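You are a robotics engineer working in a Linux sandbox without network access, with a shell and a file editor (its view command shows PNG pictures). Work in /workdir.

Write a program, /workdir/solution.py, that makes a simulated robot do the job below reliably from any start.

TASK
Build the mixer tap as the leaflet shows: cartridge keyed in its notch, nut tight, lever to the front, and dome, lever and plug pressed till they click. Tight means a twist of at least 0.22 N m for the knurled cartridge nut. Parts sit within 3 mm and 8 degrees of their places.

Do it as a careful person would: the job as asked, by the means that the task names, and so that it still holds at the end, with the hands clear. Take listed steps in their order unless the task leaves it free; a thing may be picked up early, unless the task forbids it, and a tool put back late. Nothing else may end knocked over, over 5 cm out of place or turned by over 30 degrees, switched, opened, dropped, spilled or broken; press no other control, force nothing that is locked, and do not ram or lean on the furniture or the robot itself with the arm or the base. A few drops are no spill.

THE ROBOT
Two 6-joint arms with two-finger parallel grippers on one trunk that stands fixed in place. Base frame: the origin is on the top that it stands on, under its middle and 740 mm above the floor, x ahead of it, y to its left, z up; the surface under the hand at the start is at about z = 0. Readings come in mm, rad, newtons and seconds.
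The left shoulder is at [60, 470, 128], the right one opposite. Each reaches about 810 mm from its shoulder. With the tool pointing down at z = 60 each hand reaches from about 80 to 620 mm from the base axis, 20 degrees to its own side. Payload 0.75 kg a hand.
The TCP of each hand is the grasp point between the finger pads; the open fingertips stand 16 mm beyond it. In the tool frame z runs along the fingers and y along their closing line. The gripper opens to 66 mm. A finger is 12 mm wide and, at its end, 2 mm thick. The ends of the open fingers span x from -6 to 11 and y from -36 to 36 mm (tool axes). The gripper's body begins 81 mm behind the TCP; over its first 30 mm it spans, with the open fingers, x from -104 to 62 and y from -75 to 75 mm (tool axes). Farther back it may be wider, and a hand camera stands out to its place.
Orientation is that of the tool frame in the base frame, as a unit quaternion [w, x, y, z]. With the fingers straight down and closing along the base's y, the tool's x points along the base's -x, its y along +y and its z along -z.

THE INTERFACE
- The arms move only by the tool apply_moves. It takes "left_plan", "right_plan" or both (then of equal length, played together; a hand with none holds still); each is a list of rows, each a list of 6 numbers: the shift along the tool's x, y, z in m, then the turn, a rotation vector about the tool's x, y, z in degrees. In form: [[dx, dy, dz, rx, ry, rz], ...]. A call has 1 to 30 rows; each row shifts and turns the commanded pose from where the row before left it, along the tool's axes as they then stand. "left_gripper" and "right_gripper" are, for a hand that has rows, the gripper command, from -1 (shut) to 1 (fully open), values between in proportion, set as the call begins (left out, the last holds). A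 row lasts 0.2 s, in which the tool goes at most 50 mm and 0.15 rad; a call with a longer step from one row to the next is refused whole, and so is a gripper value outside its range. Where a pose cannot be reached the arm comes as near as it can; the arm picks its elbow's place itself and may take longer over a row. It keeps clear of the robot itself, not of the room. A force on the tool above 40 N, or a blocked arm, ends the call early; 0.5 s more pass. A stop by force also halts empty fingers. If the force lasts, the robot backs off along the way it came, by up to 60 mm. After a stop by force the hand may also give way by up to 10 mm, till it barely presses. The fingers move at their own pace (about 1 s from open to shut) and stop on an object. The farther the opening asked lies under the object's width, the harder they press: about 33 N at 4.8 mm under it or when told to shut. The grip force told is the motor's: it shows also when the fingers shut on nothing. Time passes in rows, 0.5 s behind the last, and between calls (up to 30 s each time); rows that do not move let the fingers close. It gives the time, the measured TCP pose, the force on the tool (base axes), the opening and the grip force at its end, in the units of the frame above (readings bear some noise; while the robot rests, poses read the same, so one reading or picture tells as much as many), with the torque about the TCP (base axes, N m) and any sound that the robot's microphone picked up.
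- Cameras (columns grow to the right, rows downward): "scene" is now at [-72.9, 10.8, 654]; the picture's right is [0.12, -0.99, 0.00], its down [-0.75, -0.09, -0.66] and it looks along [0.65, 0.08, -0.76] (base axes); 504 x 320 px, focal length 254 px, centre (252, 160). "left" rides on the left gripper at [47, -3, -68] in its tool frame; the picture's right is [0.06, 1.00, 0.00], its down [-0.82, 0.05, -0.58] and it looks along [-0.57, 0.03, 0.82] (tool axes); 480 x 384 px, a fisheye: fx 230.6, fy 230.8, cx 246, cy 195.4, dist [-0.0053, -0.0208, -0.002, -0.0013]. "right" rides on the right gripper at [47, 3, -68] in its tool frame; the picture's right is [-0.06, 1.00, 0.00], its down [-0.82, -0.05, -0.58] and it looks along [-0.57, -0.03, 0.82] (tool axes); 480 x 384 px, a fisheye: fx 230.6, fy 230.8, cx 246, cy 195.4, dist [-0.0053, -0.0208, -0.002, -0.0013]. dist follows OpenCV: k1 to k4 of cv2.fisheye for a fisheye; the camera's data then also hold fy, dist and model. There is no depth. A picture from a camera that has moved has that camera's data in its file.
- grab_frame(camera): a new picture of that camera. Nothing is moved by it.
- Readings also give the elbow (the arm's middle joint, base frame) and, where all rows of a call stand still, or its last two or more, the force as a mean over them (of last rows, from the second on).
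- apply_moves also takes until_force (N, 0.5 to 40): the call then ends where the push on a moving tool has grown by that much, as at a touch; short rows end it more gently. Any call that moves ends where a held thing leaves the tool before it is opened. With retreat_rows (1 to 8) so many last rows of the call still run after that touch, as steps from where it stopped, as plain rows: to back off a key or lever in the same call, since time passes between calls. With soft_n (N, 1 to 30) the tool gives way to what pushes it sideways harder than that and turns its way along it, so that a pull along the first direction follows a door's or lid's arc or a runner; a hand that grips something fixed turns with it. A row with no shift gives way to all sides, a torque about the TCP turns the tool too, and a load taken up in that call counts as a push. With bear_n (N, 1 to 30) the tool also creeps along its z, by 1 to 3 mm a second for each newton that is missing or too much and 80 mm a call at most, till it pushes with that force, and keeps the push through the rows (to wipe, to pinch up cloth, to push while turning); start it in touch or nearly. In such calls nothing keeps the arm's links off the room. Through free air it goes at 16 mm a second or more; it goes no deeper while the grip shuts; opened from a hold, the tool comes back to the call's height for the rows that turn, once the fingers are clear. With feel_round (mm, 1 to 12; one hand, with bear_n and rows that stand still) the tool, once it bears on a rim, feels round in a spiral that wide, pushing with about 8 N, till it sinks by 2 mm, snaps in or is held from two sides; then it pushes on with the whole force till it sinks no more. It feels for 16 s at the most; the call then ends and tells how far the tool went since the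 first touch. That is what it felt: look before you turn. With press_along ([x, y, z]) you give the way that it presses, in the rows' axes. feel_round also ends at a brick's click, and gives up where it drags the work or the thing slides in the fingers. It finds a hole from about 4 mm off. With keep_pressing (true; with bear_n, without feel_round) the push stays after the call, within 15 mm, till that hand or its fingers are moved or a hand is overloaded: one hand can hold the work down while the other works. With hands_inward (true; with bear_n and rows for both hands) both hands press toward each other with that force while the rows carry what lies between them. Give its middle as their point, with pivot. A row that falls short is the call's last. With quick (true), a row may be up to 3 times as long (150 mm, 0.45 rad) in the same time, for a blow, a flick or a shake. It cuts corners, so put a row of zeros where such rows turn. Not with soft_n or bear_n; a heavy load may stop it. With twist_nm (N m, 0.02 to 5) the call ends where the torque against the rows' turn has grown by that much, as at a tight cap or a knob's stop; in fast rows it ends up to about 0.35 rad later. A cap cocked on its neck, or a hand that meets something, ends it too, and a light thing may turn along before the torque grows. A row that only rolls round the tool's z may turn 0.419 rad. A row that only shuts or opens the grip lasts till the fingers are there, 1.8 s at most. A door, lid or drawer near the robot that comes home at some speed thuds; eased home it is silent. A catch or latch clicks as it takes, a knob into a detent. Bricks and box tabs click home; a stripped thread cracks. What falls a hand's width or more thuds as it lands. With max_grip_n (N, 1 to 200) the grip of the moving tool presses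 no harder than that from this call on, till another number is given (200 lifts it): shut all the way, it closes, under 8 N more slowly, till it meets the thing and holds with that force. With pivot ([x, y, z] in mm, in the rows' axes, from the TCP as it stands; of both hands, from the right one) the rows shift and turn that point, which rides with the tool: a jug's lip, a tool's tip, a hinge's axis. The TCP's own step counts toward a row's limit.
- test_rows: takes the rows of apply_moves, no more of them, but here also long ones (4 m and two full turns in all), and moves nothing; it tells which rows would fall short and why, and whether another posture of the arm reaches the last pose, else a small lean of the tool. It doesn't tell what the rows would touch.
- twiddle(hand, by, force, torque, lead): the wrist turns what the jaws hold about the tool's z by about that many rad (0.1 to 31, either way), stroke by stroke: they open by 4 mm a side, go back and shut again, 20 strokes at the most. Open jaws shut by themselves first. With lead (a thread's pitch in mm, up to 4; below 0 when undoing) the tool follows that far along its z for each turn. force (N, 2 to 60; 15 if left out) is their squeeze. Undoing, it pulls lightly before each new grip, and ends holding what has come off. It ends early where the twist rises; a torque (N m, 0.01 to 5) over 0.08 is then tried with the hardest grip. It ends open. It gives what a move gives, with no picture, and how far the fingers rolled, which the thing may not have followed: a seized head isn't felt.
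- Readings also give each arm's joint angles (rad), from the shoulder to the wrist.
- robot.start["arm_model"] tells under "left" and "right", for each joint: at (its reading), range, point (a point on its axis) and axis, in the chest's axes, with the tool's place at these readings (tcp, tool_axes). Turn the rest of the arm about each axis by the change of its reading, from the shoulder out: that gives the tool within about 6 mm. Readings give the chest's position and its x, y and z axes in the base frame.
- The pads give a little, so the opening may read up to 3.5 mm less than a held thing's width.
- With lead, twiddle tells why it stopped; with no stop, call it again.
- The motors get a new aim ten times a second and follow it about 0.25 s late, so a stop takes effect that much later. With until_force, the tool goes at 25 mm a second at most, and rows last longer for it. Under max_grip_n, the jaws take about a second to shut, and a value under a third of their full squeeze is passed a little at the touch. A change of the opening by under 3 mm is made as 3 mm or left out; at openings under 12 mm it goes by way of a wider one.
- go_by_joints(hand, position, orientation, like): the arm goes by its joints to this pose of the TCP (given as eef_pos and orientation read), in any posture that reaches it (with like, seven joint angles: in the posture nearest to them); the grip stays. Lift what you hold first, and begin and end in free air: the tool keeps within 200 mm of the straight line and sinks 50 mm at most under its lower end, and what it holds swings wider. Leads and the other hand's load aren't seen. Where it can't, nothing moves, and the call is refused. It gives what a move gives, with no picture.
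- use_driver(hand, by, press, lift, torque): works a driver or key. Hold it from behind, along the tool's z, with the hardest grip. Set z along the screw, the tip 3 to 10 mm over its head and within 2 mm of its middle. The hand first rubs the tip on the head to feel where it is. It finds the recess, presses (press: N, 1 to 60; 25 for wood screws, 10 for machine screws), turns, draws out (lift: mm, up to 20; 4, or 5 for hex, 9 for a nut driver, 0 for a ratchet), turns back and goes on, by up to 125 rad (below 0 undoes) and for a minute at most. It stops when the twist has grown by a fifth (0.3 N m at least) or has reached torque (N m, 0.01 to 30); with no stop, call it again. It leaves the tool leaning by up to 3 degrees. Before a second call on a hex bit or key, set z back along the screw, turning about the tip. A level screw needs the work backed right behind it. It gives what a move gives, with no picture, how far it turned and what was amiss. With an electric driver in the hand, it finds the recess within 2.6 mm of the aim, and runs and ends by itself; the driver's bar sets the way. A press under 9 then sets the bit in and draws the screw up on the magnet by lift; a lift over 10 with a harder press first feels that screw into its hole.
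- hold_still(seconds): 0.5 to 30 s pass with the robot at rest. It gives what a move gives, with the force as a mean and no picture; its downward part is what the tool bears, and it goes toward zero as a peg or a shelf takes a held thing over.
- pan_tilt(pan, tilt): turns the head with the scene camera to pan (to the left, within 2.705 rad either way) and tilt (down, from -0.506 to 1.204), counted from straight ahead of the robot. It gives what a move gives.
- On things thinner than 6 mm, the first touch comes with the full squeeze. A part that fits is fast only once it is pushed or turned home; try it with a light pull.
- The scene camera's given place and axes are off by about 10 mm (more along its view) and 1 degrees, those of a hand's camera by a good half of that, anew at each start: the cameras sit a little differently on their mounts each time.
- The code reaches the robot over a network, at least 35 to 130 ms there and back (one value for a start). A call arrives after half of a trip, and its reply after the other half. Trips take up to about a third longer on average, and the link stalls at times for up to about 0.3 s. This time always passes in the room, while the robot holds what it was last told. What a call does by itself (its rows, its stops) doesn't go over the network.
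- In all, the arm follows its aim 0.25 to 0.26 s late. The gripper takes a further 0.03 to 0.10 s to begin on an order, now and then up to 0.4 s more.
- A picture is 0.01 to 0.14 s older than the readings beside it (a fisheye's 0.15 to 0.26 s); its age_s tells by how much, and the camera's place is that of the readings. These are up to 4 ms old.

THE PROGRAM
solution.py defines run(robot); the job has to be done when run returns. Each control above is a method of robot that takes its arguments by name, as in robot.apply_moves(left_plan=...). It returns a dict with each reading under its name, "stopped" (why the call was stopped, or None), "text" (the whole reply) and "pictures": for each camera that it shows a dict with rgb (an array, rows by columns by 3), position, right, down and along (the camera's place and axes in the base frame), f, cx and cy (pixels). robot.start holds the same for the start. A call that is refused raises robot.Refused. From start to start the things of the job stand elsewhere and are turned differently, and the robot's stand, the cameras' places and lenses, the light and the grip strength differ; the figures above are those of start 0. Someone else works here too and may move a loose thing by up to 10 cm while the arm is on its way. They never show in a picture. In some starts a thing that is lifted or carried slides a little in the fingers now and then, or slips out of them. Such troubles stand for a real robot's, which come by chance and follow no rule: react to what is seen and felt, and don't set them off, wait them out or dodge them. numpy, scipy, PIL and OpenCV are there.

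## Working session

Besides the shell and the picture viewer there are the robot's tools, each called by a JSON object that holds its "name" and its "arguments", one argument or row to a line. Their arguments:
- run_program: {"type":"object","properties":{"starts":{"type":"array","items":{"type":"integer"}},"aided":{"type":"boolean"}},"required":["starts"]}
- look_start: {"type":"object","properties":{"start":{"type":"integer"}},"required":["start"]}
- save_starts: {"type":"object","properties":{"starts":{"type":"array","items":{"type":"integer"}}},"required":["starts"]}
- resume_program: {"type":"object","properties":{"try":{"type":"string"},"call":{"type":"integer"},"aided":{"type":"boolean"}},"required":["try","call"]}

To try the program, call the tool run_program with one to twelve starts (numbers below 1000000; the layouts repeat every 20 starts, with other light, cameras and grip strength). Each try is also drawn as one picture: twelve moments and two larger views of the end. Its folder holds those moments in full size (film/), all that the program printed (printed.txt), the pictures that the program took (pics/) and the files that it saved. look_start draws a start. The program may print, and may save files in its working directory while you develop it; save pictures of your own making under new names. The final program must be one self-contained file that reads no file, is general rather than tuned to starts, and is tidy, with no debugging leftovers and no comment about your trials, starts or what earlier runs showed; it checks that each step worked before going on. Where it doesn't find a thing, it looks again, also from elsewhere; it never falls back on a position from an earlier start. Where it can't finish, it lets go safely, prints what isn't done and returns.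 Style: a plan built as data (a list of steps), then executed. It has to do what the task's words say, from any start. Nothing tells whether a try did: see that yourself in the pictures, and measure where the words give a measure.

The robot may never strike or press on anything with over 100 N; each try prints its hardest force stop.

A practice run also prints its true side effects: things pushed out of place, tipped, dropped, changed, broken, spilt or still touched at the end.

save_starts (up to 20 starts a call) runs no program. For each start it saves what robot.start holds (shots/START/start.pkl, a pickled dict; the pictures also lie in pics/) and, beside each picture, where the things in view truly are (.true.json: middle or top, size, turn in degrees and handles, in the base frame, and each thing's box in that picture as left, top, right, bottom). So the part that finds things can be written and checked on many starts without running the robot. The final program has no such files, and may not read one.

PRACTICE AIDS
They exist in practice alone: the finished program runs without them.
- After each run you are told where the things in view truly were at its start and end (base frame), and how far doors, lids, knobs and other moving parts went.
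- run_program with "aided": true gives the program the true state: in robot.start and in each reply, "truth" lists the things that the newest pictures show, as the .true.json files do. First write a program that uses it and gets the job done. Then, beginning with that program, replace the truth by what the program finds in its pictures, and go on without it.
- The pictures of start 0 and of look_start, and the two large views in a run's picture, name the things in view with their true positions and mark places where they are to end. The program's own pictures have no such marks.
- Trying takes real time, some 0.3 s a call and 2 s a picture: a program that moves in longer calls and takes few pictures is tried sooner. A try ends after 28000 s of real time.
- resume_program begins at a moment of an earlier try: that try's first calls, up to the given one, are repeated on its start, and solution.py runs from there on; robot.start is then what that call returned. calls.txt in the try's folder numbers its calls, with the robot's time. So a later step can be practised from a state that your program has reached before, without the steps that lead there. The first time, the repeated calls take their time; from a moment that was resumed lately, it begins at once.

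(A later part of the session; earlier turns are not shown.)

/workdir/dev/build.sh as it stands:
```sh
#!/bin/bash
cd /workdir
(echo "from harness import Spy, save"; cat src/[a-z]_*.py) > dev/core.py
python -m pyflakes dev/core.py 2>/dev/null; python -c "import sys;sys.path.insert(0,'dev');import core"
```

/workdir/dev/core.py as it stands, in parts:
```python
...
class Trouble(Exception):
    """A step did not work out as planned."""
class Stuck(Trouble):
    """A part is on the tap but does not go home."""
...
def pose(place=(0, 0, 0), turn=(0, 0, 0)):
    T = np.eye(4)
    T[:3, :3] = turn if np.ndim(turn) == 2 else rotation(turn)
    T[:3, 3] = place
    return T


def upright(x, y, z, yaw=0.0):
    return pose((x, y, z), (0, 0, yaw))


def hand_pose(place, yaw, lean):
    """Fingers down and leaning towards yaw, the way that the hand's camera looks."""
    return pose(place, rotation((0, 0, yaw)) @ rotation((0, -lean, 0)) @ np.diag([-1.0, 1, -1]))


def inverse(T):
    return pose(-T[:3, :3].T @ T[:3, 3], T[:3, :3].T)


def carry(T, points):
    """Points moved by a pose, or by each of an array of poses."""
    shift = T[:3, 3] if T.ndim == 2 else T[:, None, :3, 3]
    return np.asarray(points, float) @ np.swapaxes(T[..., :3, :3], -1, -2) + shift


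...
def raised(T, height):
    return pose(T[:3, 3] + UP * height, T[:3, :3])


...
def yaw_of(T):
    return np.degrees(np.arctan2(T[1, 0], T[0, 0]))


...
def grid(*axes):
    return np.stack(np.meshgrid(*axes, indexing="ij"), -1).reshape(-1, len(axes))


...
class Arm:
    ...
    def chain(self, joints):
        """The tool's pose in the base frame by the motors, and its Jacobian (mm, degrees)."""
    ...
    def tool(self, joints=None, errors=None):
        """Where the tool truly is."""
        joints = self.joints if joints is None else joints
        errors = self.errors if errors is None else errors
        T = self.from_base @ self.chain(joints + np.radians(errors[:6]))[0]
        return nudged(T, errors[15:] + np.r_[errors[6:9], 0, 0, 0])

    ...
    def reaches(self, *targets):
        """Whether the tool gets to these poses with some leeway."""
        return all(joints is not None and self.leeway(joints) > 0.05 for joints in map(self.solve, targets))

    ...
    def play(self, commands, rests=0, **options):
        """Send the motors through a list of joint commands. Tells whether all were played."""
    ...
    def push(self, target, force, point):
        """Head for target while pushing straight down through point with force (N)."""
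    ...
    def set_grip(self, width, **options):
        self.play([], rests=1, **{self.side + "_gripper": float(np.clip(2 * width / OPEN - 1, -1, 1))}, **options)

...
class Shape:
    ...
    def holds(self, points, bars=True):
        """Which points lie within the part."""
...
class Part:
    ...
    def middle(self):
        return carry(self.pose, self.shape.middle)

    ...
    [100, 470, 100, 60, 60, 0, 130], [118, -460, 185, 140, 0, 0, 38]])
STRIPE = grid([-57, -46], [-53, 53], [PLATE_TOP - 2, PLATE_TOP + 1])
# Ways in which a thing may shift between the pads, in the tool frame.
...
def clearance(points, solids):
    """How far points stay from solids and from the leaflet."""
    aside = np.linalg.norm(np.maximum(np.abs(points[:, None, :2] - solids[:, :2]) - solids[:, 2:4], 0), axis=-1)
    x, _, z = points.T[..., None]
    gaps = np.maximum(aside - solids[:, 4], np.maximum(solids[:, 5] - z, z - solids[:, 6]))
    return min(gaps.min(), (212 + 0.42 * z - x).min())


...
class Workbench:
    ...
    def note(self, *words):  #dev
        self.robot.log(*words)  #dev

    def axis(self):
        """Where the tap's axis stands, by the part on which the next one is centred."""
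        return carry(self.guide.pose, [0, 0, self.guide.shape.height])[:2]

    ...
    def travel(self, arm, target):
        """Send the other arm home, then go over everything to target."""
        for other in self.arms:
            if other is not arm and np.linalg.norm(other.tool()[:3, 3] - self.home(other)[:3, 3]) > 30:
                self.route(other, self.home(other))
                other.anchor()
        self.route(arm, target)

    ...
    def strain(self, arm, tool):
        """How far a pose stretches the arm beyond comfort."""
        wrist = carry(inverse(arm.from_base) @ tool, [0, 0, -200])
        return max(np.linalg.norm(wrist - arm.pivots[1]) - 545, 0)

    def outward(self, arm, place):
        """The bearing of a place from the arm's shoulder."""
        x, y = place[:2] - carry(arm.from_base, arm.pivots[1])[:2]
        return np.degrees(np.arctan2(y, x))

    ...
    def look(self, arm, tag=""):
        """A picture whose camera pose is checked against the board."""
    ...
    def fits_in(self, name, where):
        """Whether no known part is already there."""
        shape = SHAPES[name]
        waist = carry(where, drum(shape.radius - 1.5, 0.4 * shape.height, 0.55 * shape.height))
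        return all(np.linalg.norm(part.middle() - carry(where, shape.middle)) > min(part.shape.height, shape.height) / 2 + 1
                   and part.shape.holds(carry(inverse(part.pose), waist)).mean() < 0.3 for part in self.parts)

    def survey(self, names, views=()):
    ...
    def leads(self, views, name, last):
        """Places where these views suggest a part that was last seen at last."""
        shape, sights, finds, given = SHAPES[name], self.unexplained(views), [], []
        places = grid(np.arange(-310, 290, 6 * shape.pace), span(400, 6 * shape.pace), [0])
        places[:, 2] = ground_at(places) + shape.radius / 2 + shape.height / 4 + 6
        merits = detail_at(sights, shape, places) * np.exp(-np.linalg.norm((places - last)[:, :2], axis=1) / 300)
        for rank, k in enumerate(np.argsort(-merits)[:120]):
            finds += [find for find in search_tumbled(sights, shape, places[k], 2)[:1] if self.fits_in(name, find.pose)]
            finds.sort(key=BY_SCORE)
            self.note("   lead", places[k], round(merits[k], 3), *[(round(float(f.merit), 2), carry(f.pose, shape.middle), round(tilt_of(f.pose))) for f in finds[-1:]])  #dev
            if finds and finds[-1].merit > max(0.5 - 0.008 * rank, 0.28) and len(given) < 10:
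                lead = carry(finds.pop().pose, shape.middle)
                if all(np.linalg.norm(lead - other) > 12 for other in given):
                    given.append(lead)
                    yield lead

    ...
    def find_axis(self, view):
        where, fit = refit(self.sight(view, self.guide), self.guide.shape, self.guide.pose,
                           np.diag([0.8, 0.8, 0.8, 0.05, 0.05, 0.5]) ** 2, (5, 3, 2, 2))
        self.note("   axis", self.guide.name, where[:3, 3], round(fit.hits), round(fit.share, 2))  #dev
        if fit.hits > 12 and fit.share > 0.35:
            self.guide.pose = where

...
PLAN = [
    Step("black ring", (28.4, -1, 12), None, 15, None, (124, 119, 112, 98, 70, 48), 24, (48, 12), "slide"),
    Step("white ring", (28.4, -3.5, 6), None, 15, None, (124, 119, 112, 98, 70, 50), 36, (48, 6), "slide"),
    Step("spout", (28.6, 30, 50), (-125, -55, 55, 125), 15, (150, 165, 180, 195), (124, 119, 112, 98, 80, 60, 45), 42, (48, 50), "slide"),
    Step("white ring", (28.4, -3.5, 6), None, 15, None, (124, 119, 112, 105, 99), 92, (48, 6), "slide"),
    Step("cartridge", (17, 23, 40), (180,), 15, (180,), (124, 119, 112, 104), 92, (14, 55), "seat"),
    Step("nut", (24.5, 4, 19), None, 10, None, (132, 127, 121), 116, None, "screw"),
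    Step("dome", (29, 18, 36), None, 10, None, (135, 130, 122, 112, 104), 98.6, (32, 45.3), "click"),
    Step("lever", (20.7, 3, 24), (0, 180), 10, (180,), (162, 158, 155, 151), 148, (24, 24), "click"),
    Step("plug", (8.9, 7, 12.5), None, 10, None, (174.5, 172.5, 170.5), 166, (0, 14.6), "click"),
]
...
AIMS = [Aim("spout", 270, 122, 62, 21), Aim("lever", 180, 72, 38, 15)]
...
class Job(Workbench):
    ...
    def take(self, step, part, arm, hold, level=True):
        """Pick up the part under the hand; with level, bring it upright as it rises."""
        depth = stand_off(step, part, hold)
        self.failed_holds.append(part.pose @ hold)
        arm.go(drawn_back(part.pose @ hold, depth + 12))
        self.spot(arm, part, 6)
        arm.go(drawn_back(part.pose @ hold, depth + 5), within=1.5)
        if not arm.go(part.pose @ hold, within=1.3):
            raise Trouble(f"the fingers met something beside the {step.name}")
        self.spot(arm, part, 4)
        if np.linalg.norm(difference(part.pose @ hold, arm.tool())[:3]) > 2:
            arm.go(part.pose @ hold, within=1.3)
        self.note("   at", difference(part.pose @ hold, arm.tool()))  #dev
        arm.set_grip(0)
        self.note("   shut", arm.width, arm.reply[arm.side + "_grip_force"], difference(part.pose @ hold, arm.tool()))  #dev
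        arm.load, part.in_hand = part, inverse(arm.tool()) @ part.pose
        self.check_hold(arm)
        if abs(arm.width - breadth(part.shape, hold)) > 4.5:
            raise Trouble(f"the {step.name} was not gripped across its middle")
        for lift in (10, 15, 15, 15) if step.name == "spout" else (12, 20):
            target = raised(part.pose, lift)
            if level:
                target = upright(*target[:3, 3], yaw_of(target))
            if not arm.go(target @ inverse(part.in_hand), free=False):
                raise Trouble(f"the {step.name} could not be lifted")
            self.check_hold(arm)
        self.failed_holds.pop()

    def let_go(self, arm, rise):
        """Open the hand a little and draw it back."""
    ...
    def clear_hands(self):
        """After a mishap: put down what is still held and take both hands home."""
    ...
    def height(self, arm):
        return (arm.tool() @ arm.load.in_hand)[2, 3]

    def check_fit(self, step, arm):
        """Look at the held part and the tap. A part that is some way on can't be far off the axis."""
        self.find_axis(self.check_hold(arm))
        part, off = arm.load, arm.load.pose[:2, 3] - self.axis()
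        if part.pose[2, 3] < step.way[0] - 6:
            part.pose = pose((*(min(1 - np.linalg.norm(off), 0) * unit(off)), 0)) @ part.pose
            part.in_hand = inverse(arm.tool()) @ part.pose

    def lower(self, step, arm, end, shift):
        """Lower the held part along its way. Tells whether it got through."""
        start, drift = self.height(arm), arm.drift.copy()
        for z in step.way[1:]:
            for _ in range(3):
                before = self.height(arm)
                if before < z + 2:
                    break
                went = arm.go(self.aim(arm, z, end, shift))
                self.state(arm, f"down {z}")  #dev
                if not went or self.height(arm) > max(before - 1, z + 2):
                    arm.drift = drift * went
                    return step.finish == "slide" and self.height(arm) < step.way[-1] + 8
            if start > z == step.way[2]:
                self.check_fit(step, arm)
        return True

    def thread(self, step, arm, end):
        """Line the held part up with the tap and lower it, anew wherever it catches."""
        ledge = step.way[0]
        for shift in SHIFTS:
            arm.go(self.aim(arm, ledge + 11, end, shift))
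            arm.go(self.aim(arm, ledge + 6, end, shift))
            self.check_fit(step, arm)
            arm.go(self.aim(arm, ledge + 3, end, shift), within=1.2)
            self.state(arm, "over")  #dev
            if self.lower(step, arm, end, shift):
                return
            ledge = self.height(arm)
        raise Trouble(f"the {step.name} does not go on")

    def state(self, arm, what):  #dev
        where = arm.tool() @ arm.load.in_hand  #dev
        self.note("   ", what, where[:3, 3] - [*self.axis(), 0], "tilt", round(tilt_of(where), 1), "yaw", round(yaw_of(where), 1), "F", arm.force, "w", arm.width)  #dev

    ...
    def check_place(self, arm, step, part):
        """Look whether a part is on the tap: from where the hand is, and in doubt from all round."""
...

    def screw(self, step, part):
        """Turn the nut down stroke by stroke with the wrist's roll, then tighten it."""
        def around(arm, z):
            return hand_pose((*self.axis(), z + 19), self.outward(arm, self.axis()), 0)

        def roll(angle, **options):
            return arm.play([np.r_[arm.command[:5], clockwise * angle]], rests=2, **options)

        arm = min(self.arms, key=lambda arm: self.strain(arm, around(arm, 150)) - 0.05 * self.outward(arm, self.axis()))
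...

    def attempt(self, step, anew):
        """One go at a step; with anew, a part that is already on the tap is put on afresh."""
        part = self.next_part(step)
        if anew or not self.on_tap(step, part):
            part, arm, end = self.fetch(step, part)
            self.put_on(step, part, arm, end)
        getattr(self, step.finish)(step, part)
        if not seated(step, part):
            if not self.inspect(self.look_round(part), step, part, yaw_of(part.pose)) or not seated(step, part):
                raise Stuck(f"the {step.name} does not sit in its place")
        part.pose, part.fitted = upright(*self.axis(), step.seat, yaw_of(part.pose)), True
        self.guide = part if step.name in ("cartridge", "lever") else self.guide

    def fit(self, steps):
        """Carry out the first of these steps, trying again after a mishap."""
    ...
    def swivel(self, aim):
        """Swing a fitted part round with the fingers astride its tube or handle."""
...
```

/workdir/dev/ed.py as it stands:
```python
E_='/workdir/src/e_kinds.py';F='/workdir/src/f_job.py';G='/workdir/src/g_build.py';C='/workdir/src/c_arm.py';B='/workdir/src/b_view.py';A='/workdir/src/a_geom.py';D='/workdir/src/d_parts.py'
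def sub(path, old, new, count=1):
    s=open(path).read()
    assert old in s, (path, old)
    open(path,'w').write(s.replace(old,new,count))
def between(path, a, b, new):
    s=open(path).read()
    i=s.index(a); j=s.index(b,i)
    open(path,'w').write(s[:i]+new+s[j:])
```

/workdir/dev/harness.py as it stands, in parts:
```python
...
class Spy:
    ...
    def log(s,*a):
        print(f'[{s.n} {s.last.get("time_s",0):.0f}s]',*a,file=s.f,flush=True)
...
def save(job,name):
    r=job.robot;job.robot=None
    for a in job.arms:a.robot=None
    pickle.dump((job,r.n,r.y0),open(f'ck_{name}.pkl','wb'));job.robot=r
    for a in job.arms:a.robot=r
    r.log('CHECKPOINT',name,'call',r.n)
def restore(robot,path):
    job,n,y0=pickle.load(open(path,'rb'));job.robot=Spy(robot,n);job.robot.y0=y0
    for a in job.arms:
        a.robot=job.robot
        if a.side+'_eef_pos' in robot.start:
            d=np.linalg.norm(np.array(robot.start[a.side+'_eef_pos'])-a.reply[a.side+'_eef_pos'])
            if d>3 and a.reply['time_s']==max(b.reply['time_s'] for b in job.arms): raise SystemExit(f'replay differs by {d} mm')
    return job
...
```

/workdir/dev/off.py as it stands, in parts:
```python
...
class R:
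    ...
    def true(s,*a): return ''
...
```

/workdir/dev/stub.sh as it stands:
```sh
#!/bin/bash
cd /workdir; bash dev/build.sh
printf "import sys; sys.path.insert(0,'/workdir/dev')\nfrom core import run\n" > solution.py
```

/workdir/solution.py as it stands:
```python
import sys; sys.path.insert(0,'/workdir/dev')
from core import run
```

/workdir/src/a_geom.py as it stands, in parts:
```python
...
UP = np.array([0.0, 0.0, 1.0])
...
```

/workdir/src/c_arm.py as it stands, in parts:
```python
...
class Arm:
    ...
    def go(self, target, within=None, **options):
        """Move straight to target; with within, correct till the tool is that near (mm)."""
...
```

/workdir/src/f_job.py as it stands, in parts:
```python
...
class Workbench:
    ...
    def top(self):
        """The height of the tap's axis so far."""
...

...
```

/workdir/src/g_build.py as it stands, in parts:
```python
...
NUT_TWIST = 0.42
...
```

```bash
cd /workdir; awk '/CHECKPOINT step6/{p=1} p' runs/041_start45/log.txt | grep -v "look\|route" | cut -c1-170 | tr -s ' ' | head -60; grep -h " shut " runs/0[34]*/log.txt | awk '{print int($5)}' | sort -n | uniq -c
```

```text
[319 456s] CHECKPOINT step6 call 319
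[319 456s] plan dome right cost 6 room [25.95 inf 19.88] side 55 end 10 hand yaw 52 lean 20
[323 463s] spot [ 48.94 -153.01 12.28] [ 0.55 -0.28 -1.45 0.17 -0.19 0.02] 80 0.62 0.6 | ERR [0. 1.1 0.3] tilt 0
[323 463s] key 0 | ERR [0. 1.1 0.3] tilt 0
[325 464s] spot [ 49.33 -152.78 12.04] [ 0.39 0.22 -0.24 0.07 -0.1 -0.01] 76 0.62 0.6 | ERR [0.4 1.3 0. ] tilt 0
[330 470s] spot [ 49.22 -152.98 12.43] [-0.11 -0.2 0.39 -0.06 -0.2 0.05] 75 0.71 0.69 | ERR [0.2 1.1 0.4] tilt 0
[330 470s] at [ 0.42 -0.13 0.57 0.01 -0.44 0.27]
[331 471s] shut 54.9 32.6 [ 0.64 -0.13 0.8 -0.02 -0.45 0.34]
[332 471s] hold 54.9 [ 0.03 0.8 -0.03 -0.09 0.06 0.05] 57 0.62 0.6 tilt 0.3 | ERR [0.6 0.6 0.4] tilt 0
[334 473s] hold 54.9 [-0.22 -0.02 0.14 0.01 -0.2 -0.01] 57 0.62 0.6 tilt 0.2 | ERR [ 0. 0.7 -0.2] tilt 0
[336 474s] hold 54.9 [-0.08 0.16 0.16 -0.16 -0. 0.1 ] 59 0.63 0.61 tilt 0.3 | ERR [0.7 1.1 0.1] tilt 0
[338 478s] hold 54.9 [ 0.05 0.03 -0.11 -0.06 -0.06 0.04] 67 0.73 0.7 tilt 0.8 | ERR [0.8 0.6 1.3] tilt 1
[338 478s] axis cartridge [-0.44 -0.34 92.96] 8 0.74
[342 482s] hold 54.9 [-0.01 0.02 0.02 -0.08 0.02 0.05] 63 0.69 0.67 tilt 0.1 | ERR [0.7 0.8 0.8] tilt 0
[342 482s] axis cartridge [-0.61 -0.34 92.93] 0 0.0
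[344 485s] over [ 0.17 -0.38 138.26] tilt 0.0 yaw 9.9 F [0.5 0.3 2.2] w 54.9
[345 486s] down 130 [ 0.14 0.02 132.69] tilt 0.3 yaw 9.8 F [0.91 2.5 3.3 ] w 54.9
[346 487s] down 130 [ 0.52 -0.33 132.3 ] tilt 0.2 yaw 9.8 F [0.3 0.7 1.3] w 54.9
[349 489s] hold 54.9 [-0.01 0.02 0.04 -0.01 0.02 0. ] 63 0.7 0.67 tilt 0.3 | ERR [1.1 1.1 0.8] tilt 0
[349 489s] axis cartridge [-0.61 -0.34 92.93] 0 0.0
[350 490s] over [ 0.59 1.01 135.53] tilt 0.4 yaw 9.7 F [1.52 3.99 2.6 ] w 54.9
[351 491s] down 130 [ 0.33 0.9 134.97] tilt 0.4 yaw 9.9 F [0.7 0.2 7.8] w 54.9
[354 494s] hold 54.9 [-0.02 -0.05 -0.02 0.02 -0.07 -0.02] 65 0.7 0.68 tilt 0.5 | ERR [0.9 1.1 0.4] tilt 1
[354 494s] axis cartridge [-0.61 -0.34 92.93] 0 0.0
[355 495s] over [ 0.89 -0.03 139.36] tilt 0.3 yaw 9.7 F [1.11 2.59 1.9 ] w 54.9
[356 496s] down 130 [ 0.86 -0.11 133.53] tilt 0.5 yaw 10.0 F [1.51 2.49 2.6 ] w 54.9
[357 497s] down 130 [ 1.1 -0.01 131.71] tilt 0.4 yaw 9.6 F [-0.1 -0.3 1.2] w 54.9
[358 498s] down 122 [ 1.1 0.05 126.83] tilt 0.5 yaw 9.7 F [0.5 0.7 2.4] w 54.9
[359 499s] down 122 [ 0.26 -0.08 122.78] tilt 0.1 yaw 9.9 F [-1.22 -3.99 -0.8 ] w 54.9
[360 499s] hold 54.9 [ 0.13 -0.04 -0.02 0.06 0.21 -0.04] 63 0.69 0.67 tilt 0.4 | ERR [0.7 0.7 0.8] tilt 0
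[360 499s] axis cartridge [-1.07 0.01 92.67] 12 0.42
[361 501s] down 112 [ 1.06 0.26 116.72] tilt 0.2 yaw 9.8 F [-0.8 -0.3 3.5] w 54.9
[362 502s] down 112 [ 1.42 0.27 115. ] tilt 0.2 yaw 9.9 F [-0.2 -0.8 1.6] w 54.9
[363 503s] down 112 [ 1.33 0.18 111.97] tilt 0.1 yaw 9.8 F [1.72 2.99 2.8 ] w 54.9
[364 504s] down 104 [ 1.09 0.33 108.13] tilt 0.3 yaw 9.7 F [0.91 1. 3.2 ] w 54.9
[365 505s] down 104 [ 1.68 0.27 107. ] tilt 0.5 yaw 9.7 F [-0. -0.6 2.9] w 54.9
[366 506s] down 104 [ 1.35 0.21 106.09] tilt 0.3 yaw 10.0 F [-0.4 -0.8 0.7] w 54.9
[369 508s] hold 54.9 [-0.21 -0.03 0.15 0.04 -0.15 -0.03] 61 0.68 0.66 tilt 0.3 | ERR [ 0.8 1.7 -0. ] tilt 0
[369 508s] axis cartridge [-0.81 -0.16 92.48] 16 0.45
[371 511s] over [ 0.29 0.32 109.43] tilt 0.1 yaw 9.6 F [-0.64 -7.3 -3.9 ] w 54.9
[372 512s] down 104 [ 1.02 0.92 107.21] tilt 0.3 yaw 9.6 F [ 1.9 -0.91 4.4 ] w 54.9
[373 513s] down 104 [ 1.02 0.97 106.68] tilt 0.4 yaw 9.9 F [ 0.9 -0.5 5. ] w 54.9
[376 515s] hold 54.9 [ 0.04 -0.08 0.05 0.07 0.11 -0.05] 63 0.68 0.66 tilt 0.6 | ERR [1.3 1.8 0.5] tilt 1
[376 515s] axis cartridge [-0.92 -0.04 92.52] 12 0.35
[381 521s] over [ -0. 0.08 113.63] tilt 0.1 yaw 9.8 F [ 2.28 -3.21 0.8 ] w 54.9
[382 522s] down 104 [ -0.15 0.19 110.94] tilt 0.2 yaw 9.9 F [2.8 0.59 4.1 ] w 54.9
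[383 523s] down 104 [ 0.09 0.22 108.15] tilt 0.1 yaw 9.9 F [4.21 2.18 3.6 ] w 54.9
[384 524s] down 104 [ 0.1 0.23 107.65] tilt 0.2 yaw 9.6 F [4.52 3.68 4. ] w 54.9
[387 526s] hold 54.9 [ 0.02 0.11 -0.08 -0.14 -0.05 0.09] 60 0.66 0.64 tilt 0.4 | ERR [1.1 1.6 0.6] tilt 0
[387 526s] axis cartridge [-0.87 -0.06 92.43] 13 0.39
[392 532s] over [ -0.02 -0.55 113.96] tilt 0.1 yaw 9.4 F [3.53 4.88 2.9 ] w 54.9
[393 534s] down 104 [ 0.09 -0.41 107.81] tilt 0.4 yaw 10.0 F [2.63 5.59 3.5 ] w 54.9
[394 535s] down 104 [ 0.16 -0.28 107.71] tilt 0.5 yaw 10.0 F [3.42 4.48 4.5 ] w 54.9
[397 537s] hold 54.9 [-0.12 -0.02 0.11 -0. -0.09 0. ] 64 0.69 0.67 tilt 0.0 | ERR [ 0.9 1.7 -0. ] tilt 0
[397 537s] axis cartridge [-1.09 0.02 92.44] 13 0.4
[401 541s] over [ 0.95 0.54 109.85] tilt 0.4 yaw 9.8 F [-4.35 -9.28 -2.1 ] w 54.9
[402 542s] down 104 [ 1.24 1.25 108.85] tilt 0.1 yaw 9.8 F [-2.63 -4.99 7.4 ] w 54.9
[405 545s] hold 54.9 [-0.05 -0. -0.08 -0.08 0.08 0.05] 62 0.69 0.66 tilt 0.7 | ERR [0.7 1.2 0.3] tilt 1
[405 545s] axis cartridge [-1.21 0.48 92.97] 12 0.45
[410 550s] over [ 0.54 0.67 113.38] tilt 0.1 yaw 9.4 F [ 3.39 -2.82 2.5 ] w 54.9
      1 1
      8 24
      3 25
     19 26
     24 27
     45 28
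     14 29
      2 31
    152 32
    112 33
```

```bash
cd /workdir; for d in runs/041_start4[1-7] runs/041_start50 runs/035*; do echo == $d; awk '/CHECKPOINT step8/{p=1} /CHECKPOINT swivel/{p=0} p' $d/log.txt | grep " over \| down \| push \| press \|snap" | cut -c1-120 | tr -s ' ' | sed 's/tilt.*F/F/; s/ w .*//' | head -24; done; awk '/CHECKPOINT found2_1/{p=1} /CHECKPOINT swivel/{p=0} p' runs/041_start51/log.txt | grep " over \| down \| push \| press \|snap" | cut -c1-120 | tr -s ' ' | sed 's/tilt.*F/F/; s/ w .*//'
```

```text
== runs/041_start41
[426 579s] over [ 0.8 0.45 177.04] F [4.44 8.53 2.5 ]
[427 580s] down 172.5 [ -0.09 -0.71 173.36] F [3.25 7.12 2.6 ]
[428 581s] down 170.5 [ 0.22 0.38 170.91] F [3.35 6.82 2.4 ]
[430 582s] push 0 [ 0.14 -0.5 171.51] F [1.56 3.01 0.37]
[431 584s] push 4 [ -0.18 -0.22 167.63] F [1.63 3.44 3.48]
[432 585s] push 8 [ 0.5 0.5 167.64] F [ 1.62 3.07 16.49]
[433 586s] >> apply_moves {} None | heard: snap
[433 586s] push 12 [ 0.17 -0.23 166.64] F [ 1.2 3.35 22.15]
== runs/041_start42
[444 605s] over [ 0.17 0.86 177.29] F [1.03 4.22 2.4 ]
[445 606s] down 172.5 [ -0.2 0.14 169.8 ] F [2.31 5.74 1.7 ]
[447 608s] push 0 [ 0.25 0.1 167.61] F [3.84 8.44 1.92]
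[448 609s] push 4 [ 0.03 -0.57 166.93] F [3.38 7.82 5.55]
[449 610s] push 8 [ 0.06 0.27 166.83] F [-0.17 -0.93 10.84]
[450 612s] >> apply_moves {} None | heard: snap
[450 612s] push 12 [ 0.26 -0.3 165.82] F [-2.44 -5.2 15.67]
== runs/041_start43
[507 709s] over [ 0.67 -0.49 177.96] F [1.41 1.39 2.7 ]
[508 710s] down 172.5 [ -0.46 0.53 170.43] F [1.92 1.88 3. ]
[510 712s] push 0 [ -0.38 -0.52 171.97] F [3.69 8.37 2.21]
[511 713s] push 4 [ -0.67 -0.95 167.88] F [-2.73 -5.76 0.8 ]
[512 714s] push 8 [ -0.61 -0.64 167.96] F [2.72 6.9 8.35]
[513 716s] push 12 [ -0.25 -0.19 167.58] F [-0.68 -1.78 16.72]
[514 717s] >> apply_moves {} None | heard: snap
[514 717s] push 15 [ -0.14 -0.77 166.63] F [-3.7 -8.05 15.77]
== runs/041_start44
[425 546s] over [ 0.21 0.92 176.96] F [2.31 3.95 3.4 ]
[426 547s] down 172.5 [ -0.51 0.62 175.1 ] F [2.31 4.05 2.4 ]
[427 548s] down 172.5 [ 0.14 -0.73 171.34] F [1.71 4.24 2.2 ]
[429 549s] push 0 [ 0.92 -0.94 172.54] F [4.4 8.76 2.71]
[430 550s] push 4 [ 0.36 -0.55 168.07] F [-3.34 -7.71 -0.85]
[431 552s] push 8 [ 0.1 -0.61 167.83] F [2.48 5.96 9.21]
[432 553s] >> apply_moves {} None | heard: snap
[432 553s] push 12 [ 0.12 -0.6 167.59] F [-0.33 -2.42 16.06]
== runs/041_start45
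== runs/041_start46
[436 619s] over [ -0.5 -0.81 177.73] F [0.72 2.09 2.9 ]
[437 620s] down 172.5 [ 0.04 0.52 172.38] F [1.21 1.29 3.3 ]
[439 622s] push 0 [ 0.57 0.47 168.38] F [1.37 2.34 3.01]
[440 623s] push 4 [ 0.1 0.05 167.15] F [3.34 7.58 5.06]
[441 625s] push 8 [ 0.14 -0.06 167.18] F [2.41 4.96 7.94]
[442 626s] >> apply_moves {} None | heard: snap
[442 626s] push 12 [ 0.13 0.3 166.06] F [-0.54 -0.95 19.07]
== runs/041_start47
[484 628s] over [ -0.97 0.15 178.51] F [2.59 5.6 1.9 ]
[485 628s] down 172.5 [ 0.67 1.06 174.04] F [3.69 5.5 1.8 ]
[486 630s] down 170.5 [ 0.58 -0.07 170.71] F [2.2 3.4 1.6]
[488 631s] push 0 [ -0.17 -0.59 169.54] F [-3.33 -5.96 -3. ]
[489 632s] push 4 [ -0.2 -0.07 167.73] F [-0.53 -0.38 11.58]
[490 634s] push 8 [ -0.2 0.04 167.62] F [ 0.47 1.52 17.51]
[491 635s] push 12 [ -0.08 0.05 167.4 ] F [-3.16 -4.16 16.26]
[492 636s] >> apply_moves {} None | heard: snap
[492 636s] push 15 [ -0.17 -0.45 166.25] F [-2.87 -3.7 22.21]
== runs/041_start50
[620 848s] over [ -0.1 1.11 177.01] F [1.1 0.9 1.5]
[621 849s] down 172.5 [ -1.23 0.56 172.01] F [0.5 1.1 3.1]
[623 850s] push 0 [ -0.33 -0.77 170.2 ] F [-1.71 -2.22 0.01]
[624 852s] push 4 [ -0.05 -0.3 167.53] F [-1.23 -1.28 5.62]
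[625 853s] push 8 [ -0.06 -0.07 167.62] F [2.68 5.94 7.45]
[626 854s] push 12 [ -0.12 -0.39 167.36] F [-1.51 -2.12 9.19]
[627 856s] >> apply_moves {} None | heard: snap
[627 856s] push 15 [ -0.05 -0.22 166.08] F [-0.05 1.33 18.83]
== runs/035_start9
[660 819s] over [ -0.35 -0.08 177.13] F [4. 9.1 2.8]
[661 820s] down 172.5 [ 0.6 0.23 173.4 ] F [3.4 7.1 2.3]
[662 821s] down 170.5 [ -0.03 0.01 170.39] F [2.5 4.7 1.4]
[664 823s] push 0 [ -0.1 0.71 170.45] F [2.38 4.19 3.95]
[665 824s] push 4 [ 0.14 0.27 167.6 ] F [1.84 1.9 9.89]
[666 826s] push 8 [ 0.67 0.73 167.41] F [ 0.8 0.74 17.72]
[667 827s] >> apply_moves {} None | heard: snap
[667 827s] push 12 [ 0.55 0.06 166.55] F [ 0.08 -0.68 21.11]awk: fatal: cannot open file `runs/035_start9/log.txt' for reading: No such file or directory
```

```bash
cd /workdir; cat > /tmp/e1.py <<'EOF'
import sys; sys.path.insert(0,'/workdir/dev')
from ed import *
sub(G,'(124, 119, 112, 104), 92, (14, 55)','(124, 119, 112, 106, 104), 92, (14, 55)')
sub(G,'(132, 127, 121), 116','(132, 127, 123, 121), 116')
sub(G,'(174.5, 172.5, 170.5), 166','(174.5, 172.5, 170, 168.5), 166')
between(G,'    def lower(self','    def thread(self','''    def lower(self, step, arm, end, shift):
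        """Lower the held part along its way. Tells whether it got through. The arm's friction
        alone can halt it, so it counts as caught only with the aim well below it."""
        start, drift = self.height(arm), arm.drift.copy()
        for z in step.way[1:]:
            for _ in range(5):
                before, aim = self.height(arm), z + arm.drift[2] - drift[2]
                if before < z + 2:
                    break
                went = arm.go(self.aim(arm, z, end, shift))
                self.state(arm, f"down {z} ({aim:.1f})")  #dev
                if not went or self.height(arm) > max(before - 1, z + 2, aim + 6.5):
                    arm.drift = drift * went
                    return self.height(arm) < step.way[-2]
            if start > z == step.way[2]:
                self.check_fit(step, arm)
        return True

''')
between(G,'    def screw(self','    def attempt(self','''    def stroke(self, arm, z):
        """Turn the nut, whose underside is at z, by one roll of the wrist. It is run down under
        a light grip, which slips before the thread can strip. Tells whether it has come tight."""
        def roll(angle, **options):
            went = arm.play([np.r_[arm.command[:5], clockwise * angle]], rests=2, **options)
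            self.note("   roll", arm.side, went, round(arm.command[5] - arm.joints[5], 3), round(arm.joints[5], 3), arm.width, arm.force, arm.reply[arm.side + "_torque"], arm.tool()[:3, 3])  #dev
            if arm.width < 40 or np.linalg.norm(arm.tool()[:2, 3] - self.axis()) > 5:
                raise Trouble("the fingers have slipped off the nut")
            return went

        def twist():
            return abs(arm.reply[arm.side + "_torque"][2])

        clockwise, most = -np.sign(arm.chain(arm.joints)[1][5, 5]), 0
        arm.play([np.r_[arm.command[:5], -2.8 * clockwise]], rests=2)
        arm.go(hand_pose((*self.axis(), z + 19), yaw_of(arm.tool()) + 180, 0), within=1.2)
        arm.set_grip(0, max_grip_n=20)
        arm.push(raised(arm.tool(), -1), 1.5, arm.tool()[:3, 3])
        if not all(roll(angle, twist_nm=0.2) and twist() < 0.18 for angle in (-1, 0.8, 2.7)):
            arm.set_grip(0, max_grip_n=200)
            for _ in range(16):
                roll(clockwise * arm.command[5] + 0.012)
                most = max(most, twist())
                if most > NUT_TWIST:
                    break
        arm.set_grip(62, max_grip_n=200)
        return most > 0.85 * NUT_TWIST

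    def screw(self, step, part):
        """Turn the nut down stroke by stroke till it is tight."""
        def around(arm, z):
            return hand_pose((*self.axis(), z + 19), self.outward(arm, self.axis()), 0)

        arm = min(self.arms, key=lambda arm: self.strain(arm, around(arm, 150)) - 0.05 * self.outward(arm, self.axis()))
        arm.set_grip(62)
        self.travel(arm, around(arm, self.top() - 7))
        self.find_axis(self.look(arm, "screw"))
        arm.go(around(arm, part.pose[2, 3] + 5))
        for count in range(9):
            z = max(part.pose[2, 3] - count, step.seat)
            tight = self.stroke(arm, z)
            self.note("   stroke", count, tight, self.robot.true("nut", part.pose))  #dev
            if tight:
                break
            arm.go(hand_pose((*self.axis(), z + 23), yaw_of(arm.tool()) + 180, 0))
        self.let_go(arm, 35)
        self.check_place(arm, step, part)
        if not tight:
            raise Stuck("the nut does not come tight")

''')
sub(G,'''            target = raised(part.pose, lift)
            if level:
                target = upright(*target[:3, 3], yaw_of(target))
            if not arm.go(target @ inverse(part.in_hand), free=False):
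''','''            target = upright(*(part.pose[:3, 3] + UP * lift), yaw_of(part.pose)) @ inverse(part.in_hand)
            if not arm.go(target if level and arm.reaches(target) else raised(arm.tool(), lift), free=False):
''')
sub(F,'''        return all(np.linalg.norm(part.middle() - carry(where, shape.middle)) > min(part.shape.height, shape.height) / 2 + 1
                   and part.shape.holds(carry(inverse(part.pose), waist)).mean() < 0.3 for part in self.parts)
''','''        middle = carry(where, shape.middle)
        return middle[0] < LEAFLET_FOOT + 25 and not any(
            part.shape.holds(carry(inverse(part.pose), waist)).mean() > 0.3
            or not part.fitted and np.linalg.norm(part.middle() - middle) < min(part.shape.height, shape.height) / 2 + 1
            for part in self.parts)
''')
sub(F,'"""Whether no known part is already there."""','"""Whether a part can lie there: before the leaflet, and clear of the known parts."""')
sub(F,'np.arange(-310, 290, 6 * shape.pace)','np.arange(-310, LEAFLET_FOOT + 35, 6 * shape.pace)')
sub(F,'(212 + 0.42 * z - x)','(LEAFLET_FOOT + 0.42 * z - x)')
sub(F,'STRIPE = grid(','LEAFLET_FOOT = 212\nSTRIPE = grid(')
EOF
python /tmp/e1.py && bash dev/stub.sh && python -c "
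import sys; sys.path.insert(0,'dev'); import core"; ls runs/041_start48/ck* runs/041_start45/ck* runs/041_start51/ck*; grep -h CHECKPOINT runs/041_start48/log.txt runs/041_start45/log.txt runs/041_start51/log.txt
```

```text
runs/041_start45/ck_found1_3.pkl
runs/041_start45/ck_found2_3.pkl
runs/041_start45/ck_found3_3.pkl
runs/041_start45/ck_found4_3.pkl
runs/041_start45/ck_found5_3.pkl
runs/041_start45/ck_found6_3.pkl
runs/041_start45/ck_found7_3.pkl
runs/041_start45/ck_step0.pkl
runs/041_start45/ck_step1.pkl
runs/041_start45/ck_step2.pkl
runs/041_start45/ck_step3.pkl
runs/041_start45/ck_step4.pkl
runs/041_start45/ck_step5.pkl
runs/041_start45/ck_step6.pkl
runs/041_start48/ck_found1_4.pkl
runs/041_start48/ck_found1_7.pkl
runs/041_start48/ck_found2_4.pkl
runs/041_start48/ck_found3_4.pkl
runs/041_start48/ck_found4_4.pkl
runs/041_start48/ck_found5_4.pkl
runs/041_start48/ck_found6_4.pkl
runs/041_start48/ck_found7_4.pkl
runs/041_start48/ck_step0.pkl
runs/041_start48/ck_step1.pkl
runs/041_start48/ck_step2.pkl
runs/041_start48/ck_step3.pkl
runs/041_start48/ck_step4.pkl
runs/041_start48/ck_step5.pkl
runs/041_start51/ck_found1_1.pkl
runs/041_start51/ck_found2_1.pkl
runs/041_start51/ck_step0.pkl
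runs/041_start51/ck_step1.pkl
runs/041_start51/ck_step2.pkl
runs/041_start51/ck_step3.pkl
runs/041_start51/ck_step4.pkl
runs/041_start51/ck_step5.pkl
runs/041_start51/ck_step6.pkl
runs/041_start51/ck_step7.pkl
runs/041_start51/ck_step8.pkl
runs/041_start51/ck_swivel.pkl
[34 44s] CHECKPOINT step0 call 34
[75 110s] CHECKPOINT step1 call 75
[109 148s] CHECKPOINT step2 call 109
[180 258s] CHECKPOINT found1_7 call 180
[217 304s] CHECKPOINT step3 call 217
[247 336s] CHECKPOINT step4 call 247
[300 400s] CHECKPOINT step5 call 300
[530 827s] CHECKPOINT found1_4 call 530
[607 980s] CHECKPOINT found2_4 call 607
[683 1134s] CHECKPOINT found3_4 call 683
[757 1284s] CHECKPOINT found4_4 call 757
[833 1435s] CHECKPOINT found5_4 call 833
[909 1588s] CHECKPOINT found6_4 call 909
[986 1742s] CHECKPOINT found7_4 call 986
[34 45s] CHECKPOINT step0 call 34
[73 110s] CHECKPOINT step1 call 73
[104 146s] CHECKPOINT step2 call 104
[143 190s] CHECKPOINT step3 call 143
[172 221s] CHECKPOINT step4 call 172
[234 296s] CHECKPOINT step5 call 234
[319 456s] CHECKPOINT step6 call 319
[532 785s] CHECKPOINT found1_3 call 532
[636 1043s] CHECKPOINT found2_3 call 636
[755 1355s] CHECKPOINT found3_3 call 755
[876 1660s] CHECKPOINT found4_3 call 876
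[967 1862s] CHECKPOINT found5_3 call 967
[1054 2039s] CHECKPOINT found6_3 call 1054
[1140 2218s] CHECKPOINT found7_3 call 1140
[34 41s] CHECKPOINT step0 call 34
[66 92s] CHECKPOINT step1 call 66
[96 122s] CHECKPOINT step2 call 96
[134 161s] CHECKPOINT step3 call 134
[165 192s] CHECKPOINT step4 call 165
[215 249s] CHECKPOINT step5 call 215
[310 411s] CHECKPOINT step6 call 310
[373 477s] CHECKPOINT step7 call 373
[421 531s] CHECKPOINT step8 call 421
[593 712s] CHECKPOINT found1_1 call 593
[639 787s] CHECKPOINT found2_1 call 639
[671 831s] CHECKPOINT swivel call 671
```

```bash
cd /workdir; cat > dev/res.sh <<'EOF'
#!/bin/bash
# usage: res.sh RUN_DIR STEP [LAST]   (resume at ck_stepSTEP, run to step LAST)
cd /workdir; bash dev/build.sh
cat > solution.py <<EOT
import sys; sys.path.insert(0,'/workdir/dev')
from core import *
from harness import *
def run(robot):
    job=restore(robot,'/workdir/runs/$1/ck_step$2.pkl')
    steps=list(PLAN[$2:])
    while len(steps)>9-${3:-9}:
        save(job, f"step{len(PLAN) - len(steps)}")
        job.fit(steps); steps.pop(0)
    if not steps:
        for aim in AIMS: job.swivel(aim)
    job.clear_hands()
EOT
grep "CHECKPOINT step$2" runs/$1/log.txt
EOF
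bash dev/res.sh 041_start48 5
```

```text
[300 400s] CHECKPOINT step5 call 300
```

{"name": "resume_program", "arguments": {
  "try": "041_start48",
  "call": 300,
  "aided": true
}}

```text
start 48: the program ran to its end; ended at 739 s after 223 calls; force stops 0; side effects: none; picture: runs/042_start48/film.png
truly, at the start (base frame, mm): black base ring middle [245.0, 145.0, 26.0], turned -90.0 degrees; white slide ring middle [245.0, 240.0, 23.0], turned -90.0 degrees; white slide ring middle [330.0, 200.0, 23.0], turned -90.0 degrees; swivel spout middle [420.0, 187.0, 60.0], turned 90.0 degrees; blue tap cartridge middle [244.0, -116.0, 47.0], turned -55.0 degrees; knurled cartridge nut middle [256.0, -194.0, 22.0], turned -73.0 degrees; chrome dome middle [330.0, -125.0, 35.0], turned -90.0 degrees; tap lever middle [420.0, -93.0, 37.0], turned 0.0 degrees; red lever plug middle [330.0, -215.0, 19.0], turned -90.0 degrees; tap body middle [275.0, 10.0, 68.0], turned -90.0 degrees; tap parts board middle [330.0, 10.0, 28.0], turned -90.0 degrees; mixer tap leaflet middle [582.0, 72.0, 133.0], turned -90.0 degrees; folded blue t-shirt middle [391.0, -447.0, 29.0], turned -89.0 degrees; folded blue t-shirt middle [397.0, -443.0, 9.0], turned -91.0 degrees; blue work t-shirt middle [378.0, 479.0, 54.0], its own corners (two of the hem, then the upper outer ends) [[467.0, 449.0, 2.0], [418.0, 468.0, 1.0], [481.0, 540.0, 16.0], [451.0, 522.0, 5.0]], the middle of its top edge [349.0, 484.0, 98.0], 10% lying open
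truly, at the end (base frame, mm): black base ring middle [274.0, 10.0, 30.0], turned -91.0 degrees; white slide ring middle [275.0, 10.0, 95.0], turned -83.0 degrees; white slide ring middle [274.0, 11.0, 39.0], turned -91.0 degrees; swivel spout middle [274.0, -61.0, 84.0], turned -90.0 degrees; chrome dome middle [274.0, 11.0, 122.0], turned -81.0 degrees; tap lever middle [237.0, 10.0, 167.0], turned -88.0 degrees; red lever plug middle [274.0, 11.0, 173.0], turned -71.0 degrees; blue work t-shirt middle [378.0, 479.0, 54.0], its own corners (two of the hem, then the upper outer ends) [[467.0, 449.0, 2.0], [418.0, 468.0, 1.0], [481.0, 540.0, 16.0], [451.0, 522.0, 5.0]], the middle of its top edge [349.0, 484.0, 98.0], 10% lying open; folded blue t-shirt middle [391.0, -447.0, 29.0], turned -89.0 degrees; folded blue t-shirt middle [397.0, -443.0, 9.0], turned -91.0 degrees; tap body middle [274.0, 11.0, 68.0], turned -90.0 degrees; tap parts board middle [330.0, 10.0, 28.0], turned -90.0 degrees
```

```bash
cd /workdir; grep " roll \| stroke \| down \| over \|TROUBLE\|>>" runs/042_start48/log.txt | cut -c1-170 | tr -s ' '
```

```text
[322 426s] over [ 0.15 -0.13 136.12] tilt 0.4 yaw 11.4 F [-1.17 -1.42 -0.6 ] w 48.8
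[323 428s] down 127 (127.0) [ -0.44 0.12 126.94] tilt 0.3 yaw 11.3 F [0.43 3.81 1.3 ] w 48.8
[324 429s] down 123 (123.0) [ 0.05 -0.67 123.81] tilt 0.3 yaw 11.4 F [1.14 3.12 0.4 ] w 48.8
[326 430s] down 121 (120.4) [ -0.09 -0.99 121.28] tilt 0.7 yaw 11.3 F [0.68 0.91 5.8 ] w 48.8
[342 460s] roll left True -0.005 1.005 48.4 [ 4.57 -7.86 1.75] [0.11, 0.03, 0.05] [ -0.16 -0.14 140.19]
[343 464s] roll left True -0.001 -0.799 48.0 [ 2.63 -3.67 -0.03] [-0.06, 0.08, 0.01] [ 0.37 0.52 139.35]
[344 468s] roll left True -0.003 -2.697 47.8 [ 3.77 -7.21 -0.49] [0.07, 0.03, 0.04] [ 0.2 0.01 139.24]
[345 470s] stroke 0 False | ERR [ 1.7 -1.2 1.7] tilt 0
[354 492s] roll left True -0.002 1.002 49.2 [ 1.8 -3.86 5.72] [0.27, 0.09, 0.07] [ -0.26 0.4 137.86]
[355 496s] roll left True 0.001 -0.801 49.2 [ 0.06 -1.32 3.57] [0.05, -0.12, 0.06] [ -0.32 0.22 137.26]
[356 500s] roll left True -0.003 -2.697 49.2 [ 1.47 -2.62 3.79] [0.21, -0.11, 0.06] [ -0.35 0.39 136.75]
[357 501s] stroke 1 False | ERR [ 1.7 -1.2 3.7] tilt 0
[364 521s] roll left True -0.002 1.002 47.8 [ 2.71 -3.78 8.42] [0.12, 0.26, 0.05] [ -0.69 0.27 138.24]
[365 525s] roll left True 0.003 -0.803 47.8 [ 3.07 -4.78 8.02] [0.23, 0.32, 0.12] [ -0.14 0.5 137.66]
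[366 530s] roll left True -0.002 -2.698 47.8 [ 1.9 -1.88 2.46] [0.09, 0.2, 0.04] [ -0.17 0.11 137.22]
[367 530s] stroke 2 False | ERR [ 1.7 -1.2 4.7] tilt 0
[374 550s] roll left True 0.002 0.998 49.4 [-2.71 4.96 2.27] [-0.3, -0.06, 0.05] [ -0.95 0.26 136.65]
[375 553s] >> apply_moves {'twist_nm': 0.2} stopped in row 10 (left hand): the torque grew by the amount asked; the commanded pose is now the measured one | stopped in
[375 553s] roll left False 0.0 -0.037 47.8 [-0.37 -1.41 0.9 ] [0.11, -0.14, -0.31] [ 0.02 -0.7 135.92]
[377 556s] roll left True -0.021 -0.028 47.6 [-0.89 2.25 -2.76] [-0.33, -0.2, -0.09] [ 0.01 -0.77 135.93]
[378 557s] roll left True -0.033 -0.028 47.6 [-0.55 0.37 -0.96] [0.19, -0.19, 0.02] [ -0.01 -0.63 135.93]
[379 558s] roll left True -0.045 -0.028 47.6 [ 0. -1.28 0.77] [0.26, -0.29, 0.11] [ 0.02 -0.7 135.92]
[380 559s] roll left True -0.055 -0.03 47.6 [-3.6 5.59 -7.77] [-0.29, -0.26, 0.36] [ 0.06 -0.79 135.86]
[381 560s] roll left True -0.064 -0.033 47.6 [ 1.62 -4.28 3.69] [0.28, 0.04, 0.43] [ 0.09 -0.65 135.83]
[382 562s] stroke 3 True | ERR [ 1.7 -1.2 5.7] tilt 0
[409 594s] over [ 0.14 0.52 137.85] tilt 0.2 yaw 11.4 F [3.95 8.17 1.6 ] w 56.0
[410 595s] down 130 (130.0) [ 0.18 0.89 130.65] tilt 0.6 yaw 11.4 F [2.58 6.65 1.3 ] w 56.0
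[411 596s] down 122 (121.5) [ -0.3 -0.41 122.82] tilt 0.1 yaw 11.4 F [1.67 1.73 2.5 ] w 56.0
[413 598s] down 112 (111.0) [ -0.23 -0.46 111.07] tilt 0.2 yaw 11.4 F [0.37 1.41 3. ] w 56.0
[414 599s] down 104 (103.6) [ -0.31 -0.63 104.47] tilt 0.1 yaw 11.4 F [-0.1 -0.1 1.9] w 56.0
[418 605s] >> apply_moves {} None | heard: snap
[444 637s] over [ -0.4 -0.2 165.13] tilt 0.1 yaw 179.7 F [-3.25 -7.96 -4. ] w 41.4
[445 638s] down 158 (158.0) [ -0.19 1.11 158.83] tilt 0.0 yaw -179.8 F [0.86 2.32 2.5 ] w 41.4
[446 639s] down 155 (154.3) [ 0.29 0.35 157.26] tilt 0.1 yaw 179.8 F [0.08 1.1 1.6 ] w 41.4
[447 640s] down 155 (152.6) [ 0.25 0.09 153.63] tilt 0.2 yaw -180.0 F [1.53 3.93 1.9 ] w 41.4
[449 641s] down 151 (149.6) [ 0.55 0.2 152.57] tilt 0.2 yaw 179.8 F [1.52 4.43 2.4 ] w 41.4
[454 648s] >> apply_moves {} None | heard: snap
[479 675s] over [ -0.3 -0.3 177.47] tilt 0.1 yaw 21.3 F [4.24 8.58 2.6 ] w 16.4
[480 676s] down 172.5 (172.5) [ 0.04 0.13 171.16] tilt 0.1 yaw 21.3 F [4.05 8.48 2.2 ] w 16.4
[482 677s] down 168.5 (169.4) [ 0.15 0.32 169.36] tilt 0.3 yaw 21.4 F [1.69 5.93 0.6 ] w 16.4
[486 683s] >> apply_moves {} None | heard: snap
```

```bash
cd /workdir; python - <<'EOF'
import sys; sys.path.insert(0,'/workdir/dev')
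from ed import *
sub(G,'return abs(arm.reply[arm.side + "_torque"][2])','return arm.reply[arm.side + "_torque"][2]')
EOF
bash dev/res.sh 041_start45 6
```

```text
[319 456s] CHECKPOINT step6 call 319
```

{"name": "resume_program", "arguments": {
  "try": "041_start45",
  "call": 319,
  "aided": true
}}

```text
start 45: the program ran to its end; ended at 647 s after 150 calls; force stops 0; side effects: none; picture: runs/043_start45/film.png
truly, at the start (base frame, mm): black base ring middle [245.0, 145.0, 26.0], turned -90.0 degrees; white slide ring middle [245.0, 240.0, 23.0], turned -90.0 degrees; white slide ring middle [330.0, 200.0, 23.0], turned -90.0 degrees; swivel spout middle [420.0, 187.0, 60.0], turned 90.0 degrees; blue tap cartridge middle [244.0, -116.0, 47.0], turned -55.0 degrees; knurled cartridge nut middle [245.0, -210.0, 22.0], turned -90.0 degrees; chrome dome middle [324.0, -143.0, 35.0], turned -7.0 degrees; tap lever middle [420.0, -93.0, 37.0], turned 0.0 degrees; red lever plug middle [330.0, -215.0, 19.0], turned -90.0 degrees; tap body middle [275.0, 10.0, 68.0], turned -90.0 degrees; tap parts board middle [330.0, 10.0, 28.0], turned -90.0 degrees; mixer tap leaflet middle [641.0, 40.0, 133.0], turned -84.0 degrees; folded blue t-shirt middle [391.0, -447.0, 29.0], turned -89.0 degrees; folded blue t-shirt middle [397.0, -443.0, 9.0], turned -91.0 degrees; blue work t-shirt middle [378.0, 479.0, 54.0], its own corners (two of the hem, then the upper outer ends) [[467.0, 449.0, 2.0], [418.0, 468.0, 1.0], [481.0, 540.0, 16.0], [451.0, 522.0, 5.0]], the middle of its top edge [349.0, 484.0, 98.0], 10% lying open
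truly, at the end (base frame, mm): black base ring middle [274.0, 9.0, 30.0], turned -98.0 degrees; white slide ring middle [275.0, 8.0, 95.0], turned -84.0 degrees; white slide ring middle [274.0, 9.0, 39.0], turned -98.0 degrees; swivel spout middle [276.0, -63.0, 84.0], turned -89.0 degrees; chrome dome middle [274.0, 9.0, 122.0], turned 5.0 degrees; tap lever middle [237.0, 9.0, 167.0], turned -91.0 degrees; red lever plug middle [274.0, 9.0, 173.0], turned -69.0 degrees; blue work t-shirt middle [378.0, 479.0, 54.0], its own corners (two of the hem, then the upper outer ends) [[467.0, 449.0, 2.0], [418.0, 468.0, 1.0], [481.0, 540.0, 16.0], [451.0, 522.0, 5.0]], the middle of its top edge [349.0, 484.0, 98.0], 10% lying open; folded blue t-shirt middle [391.0, -447.0, 29.0], turned -89.0 degrees; folded blue t-shirt middle [397.0, -443.0, 9.0], turned -91.0 degrees; tap body middle [274.0, 9.0, 68.0], turned -90.0 degrees; tap parts board middle [330.0, 9.0, 28.0], turned -90.0 degrees
```

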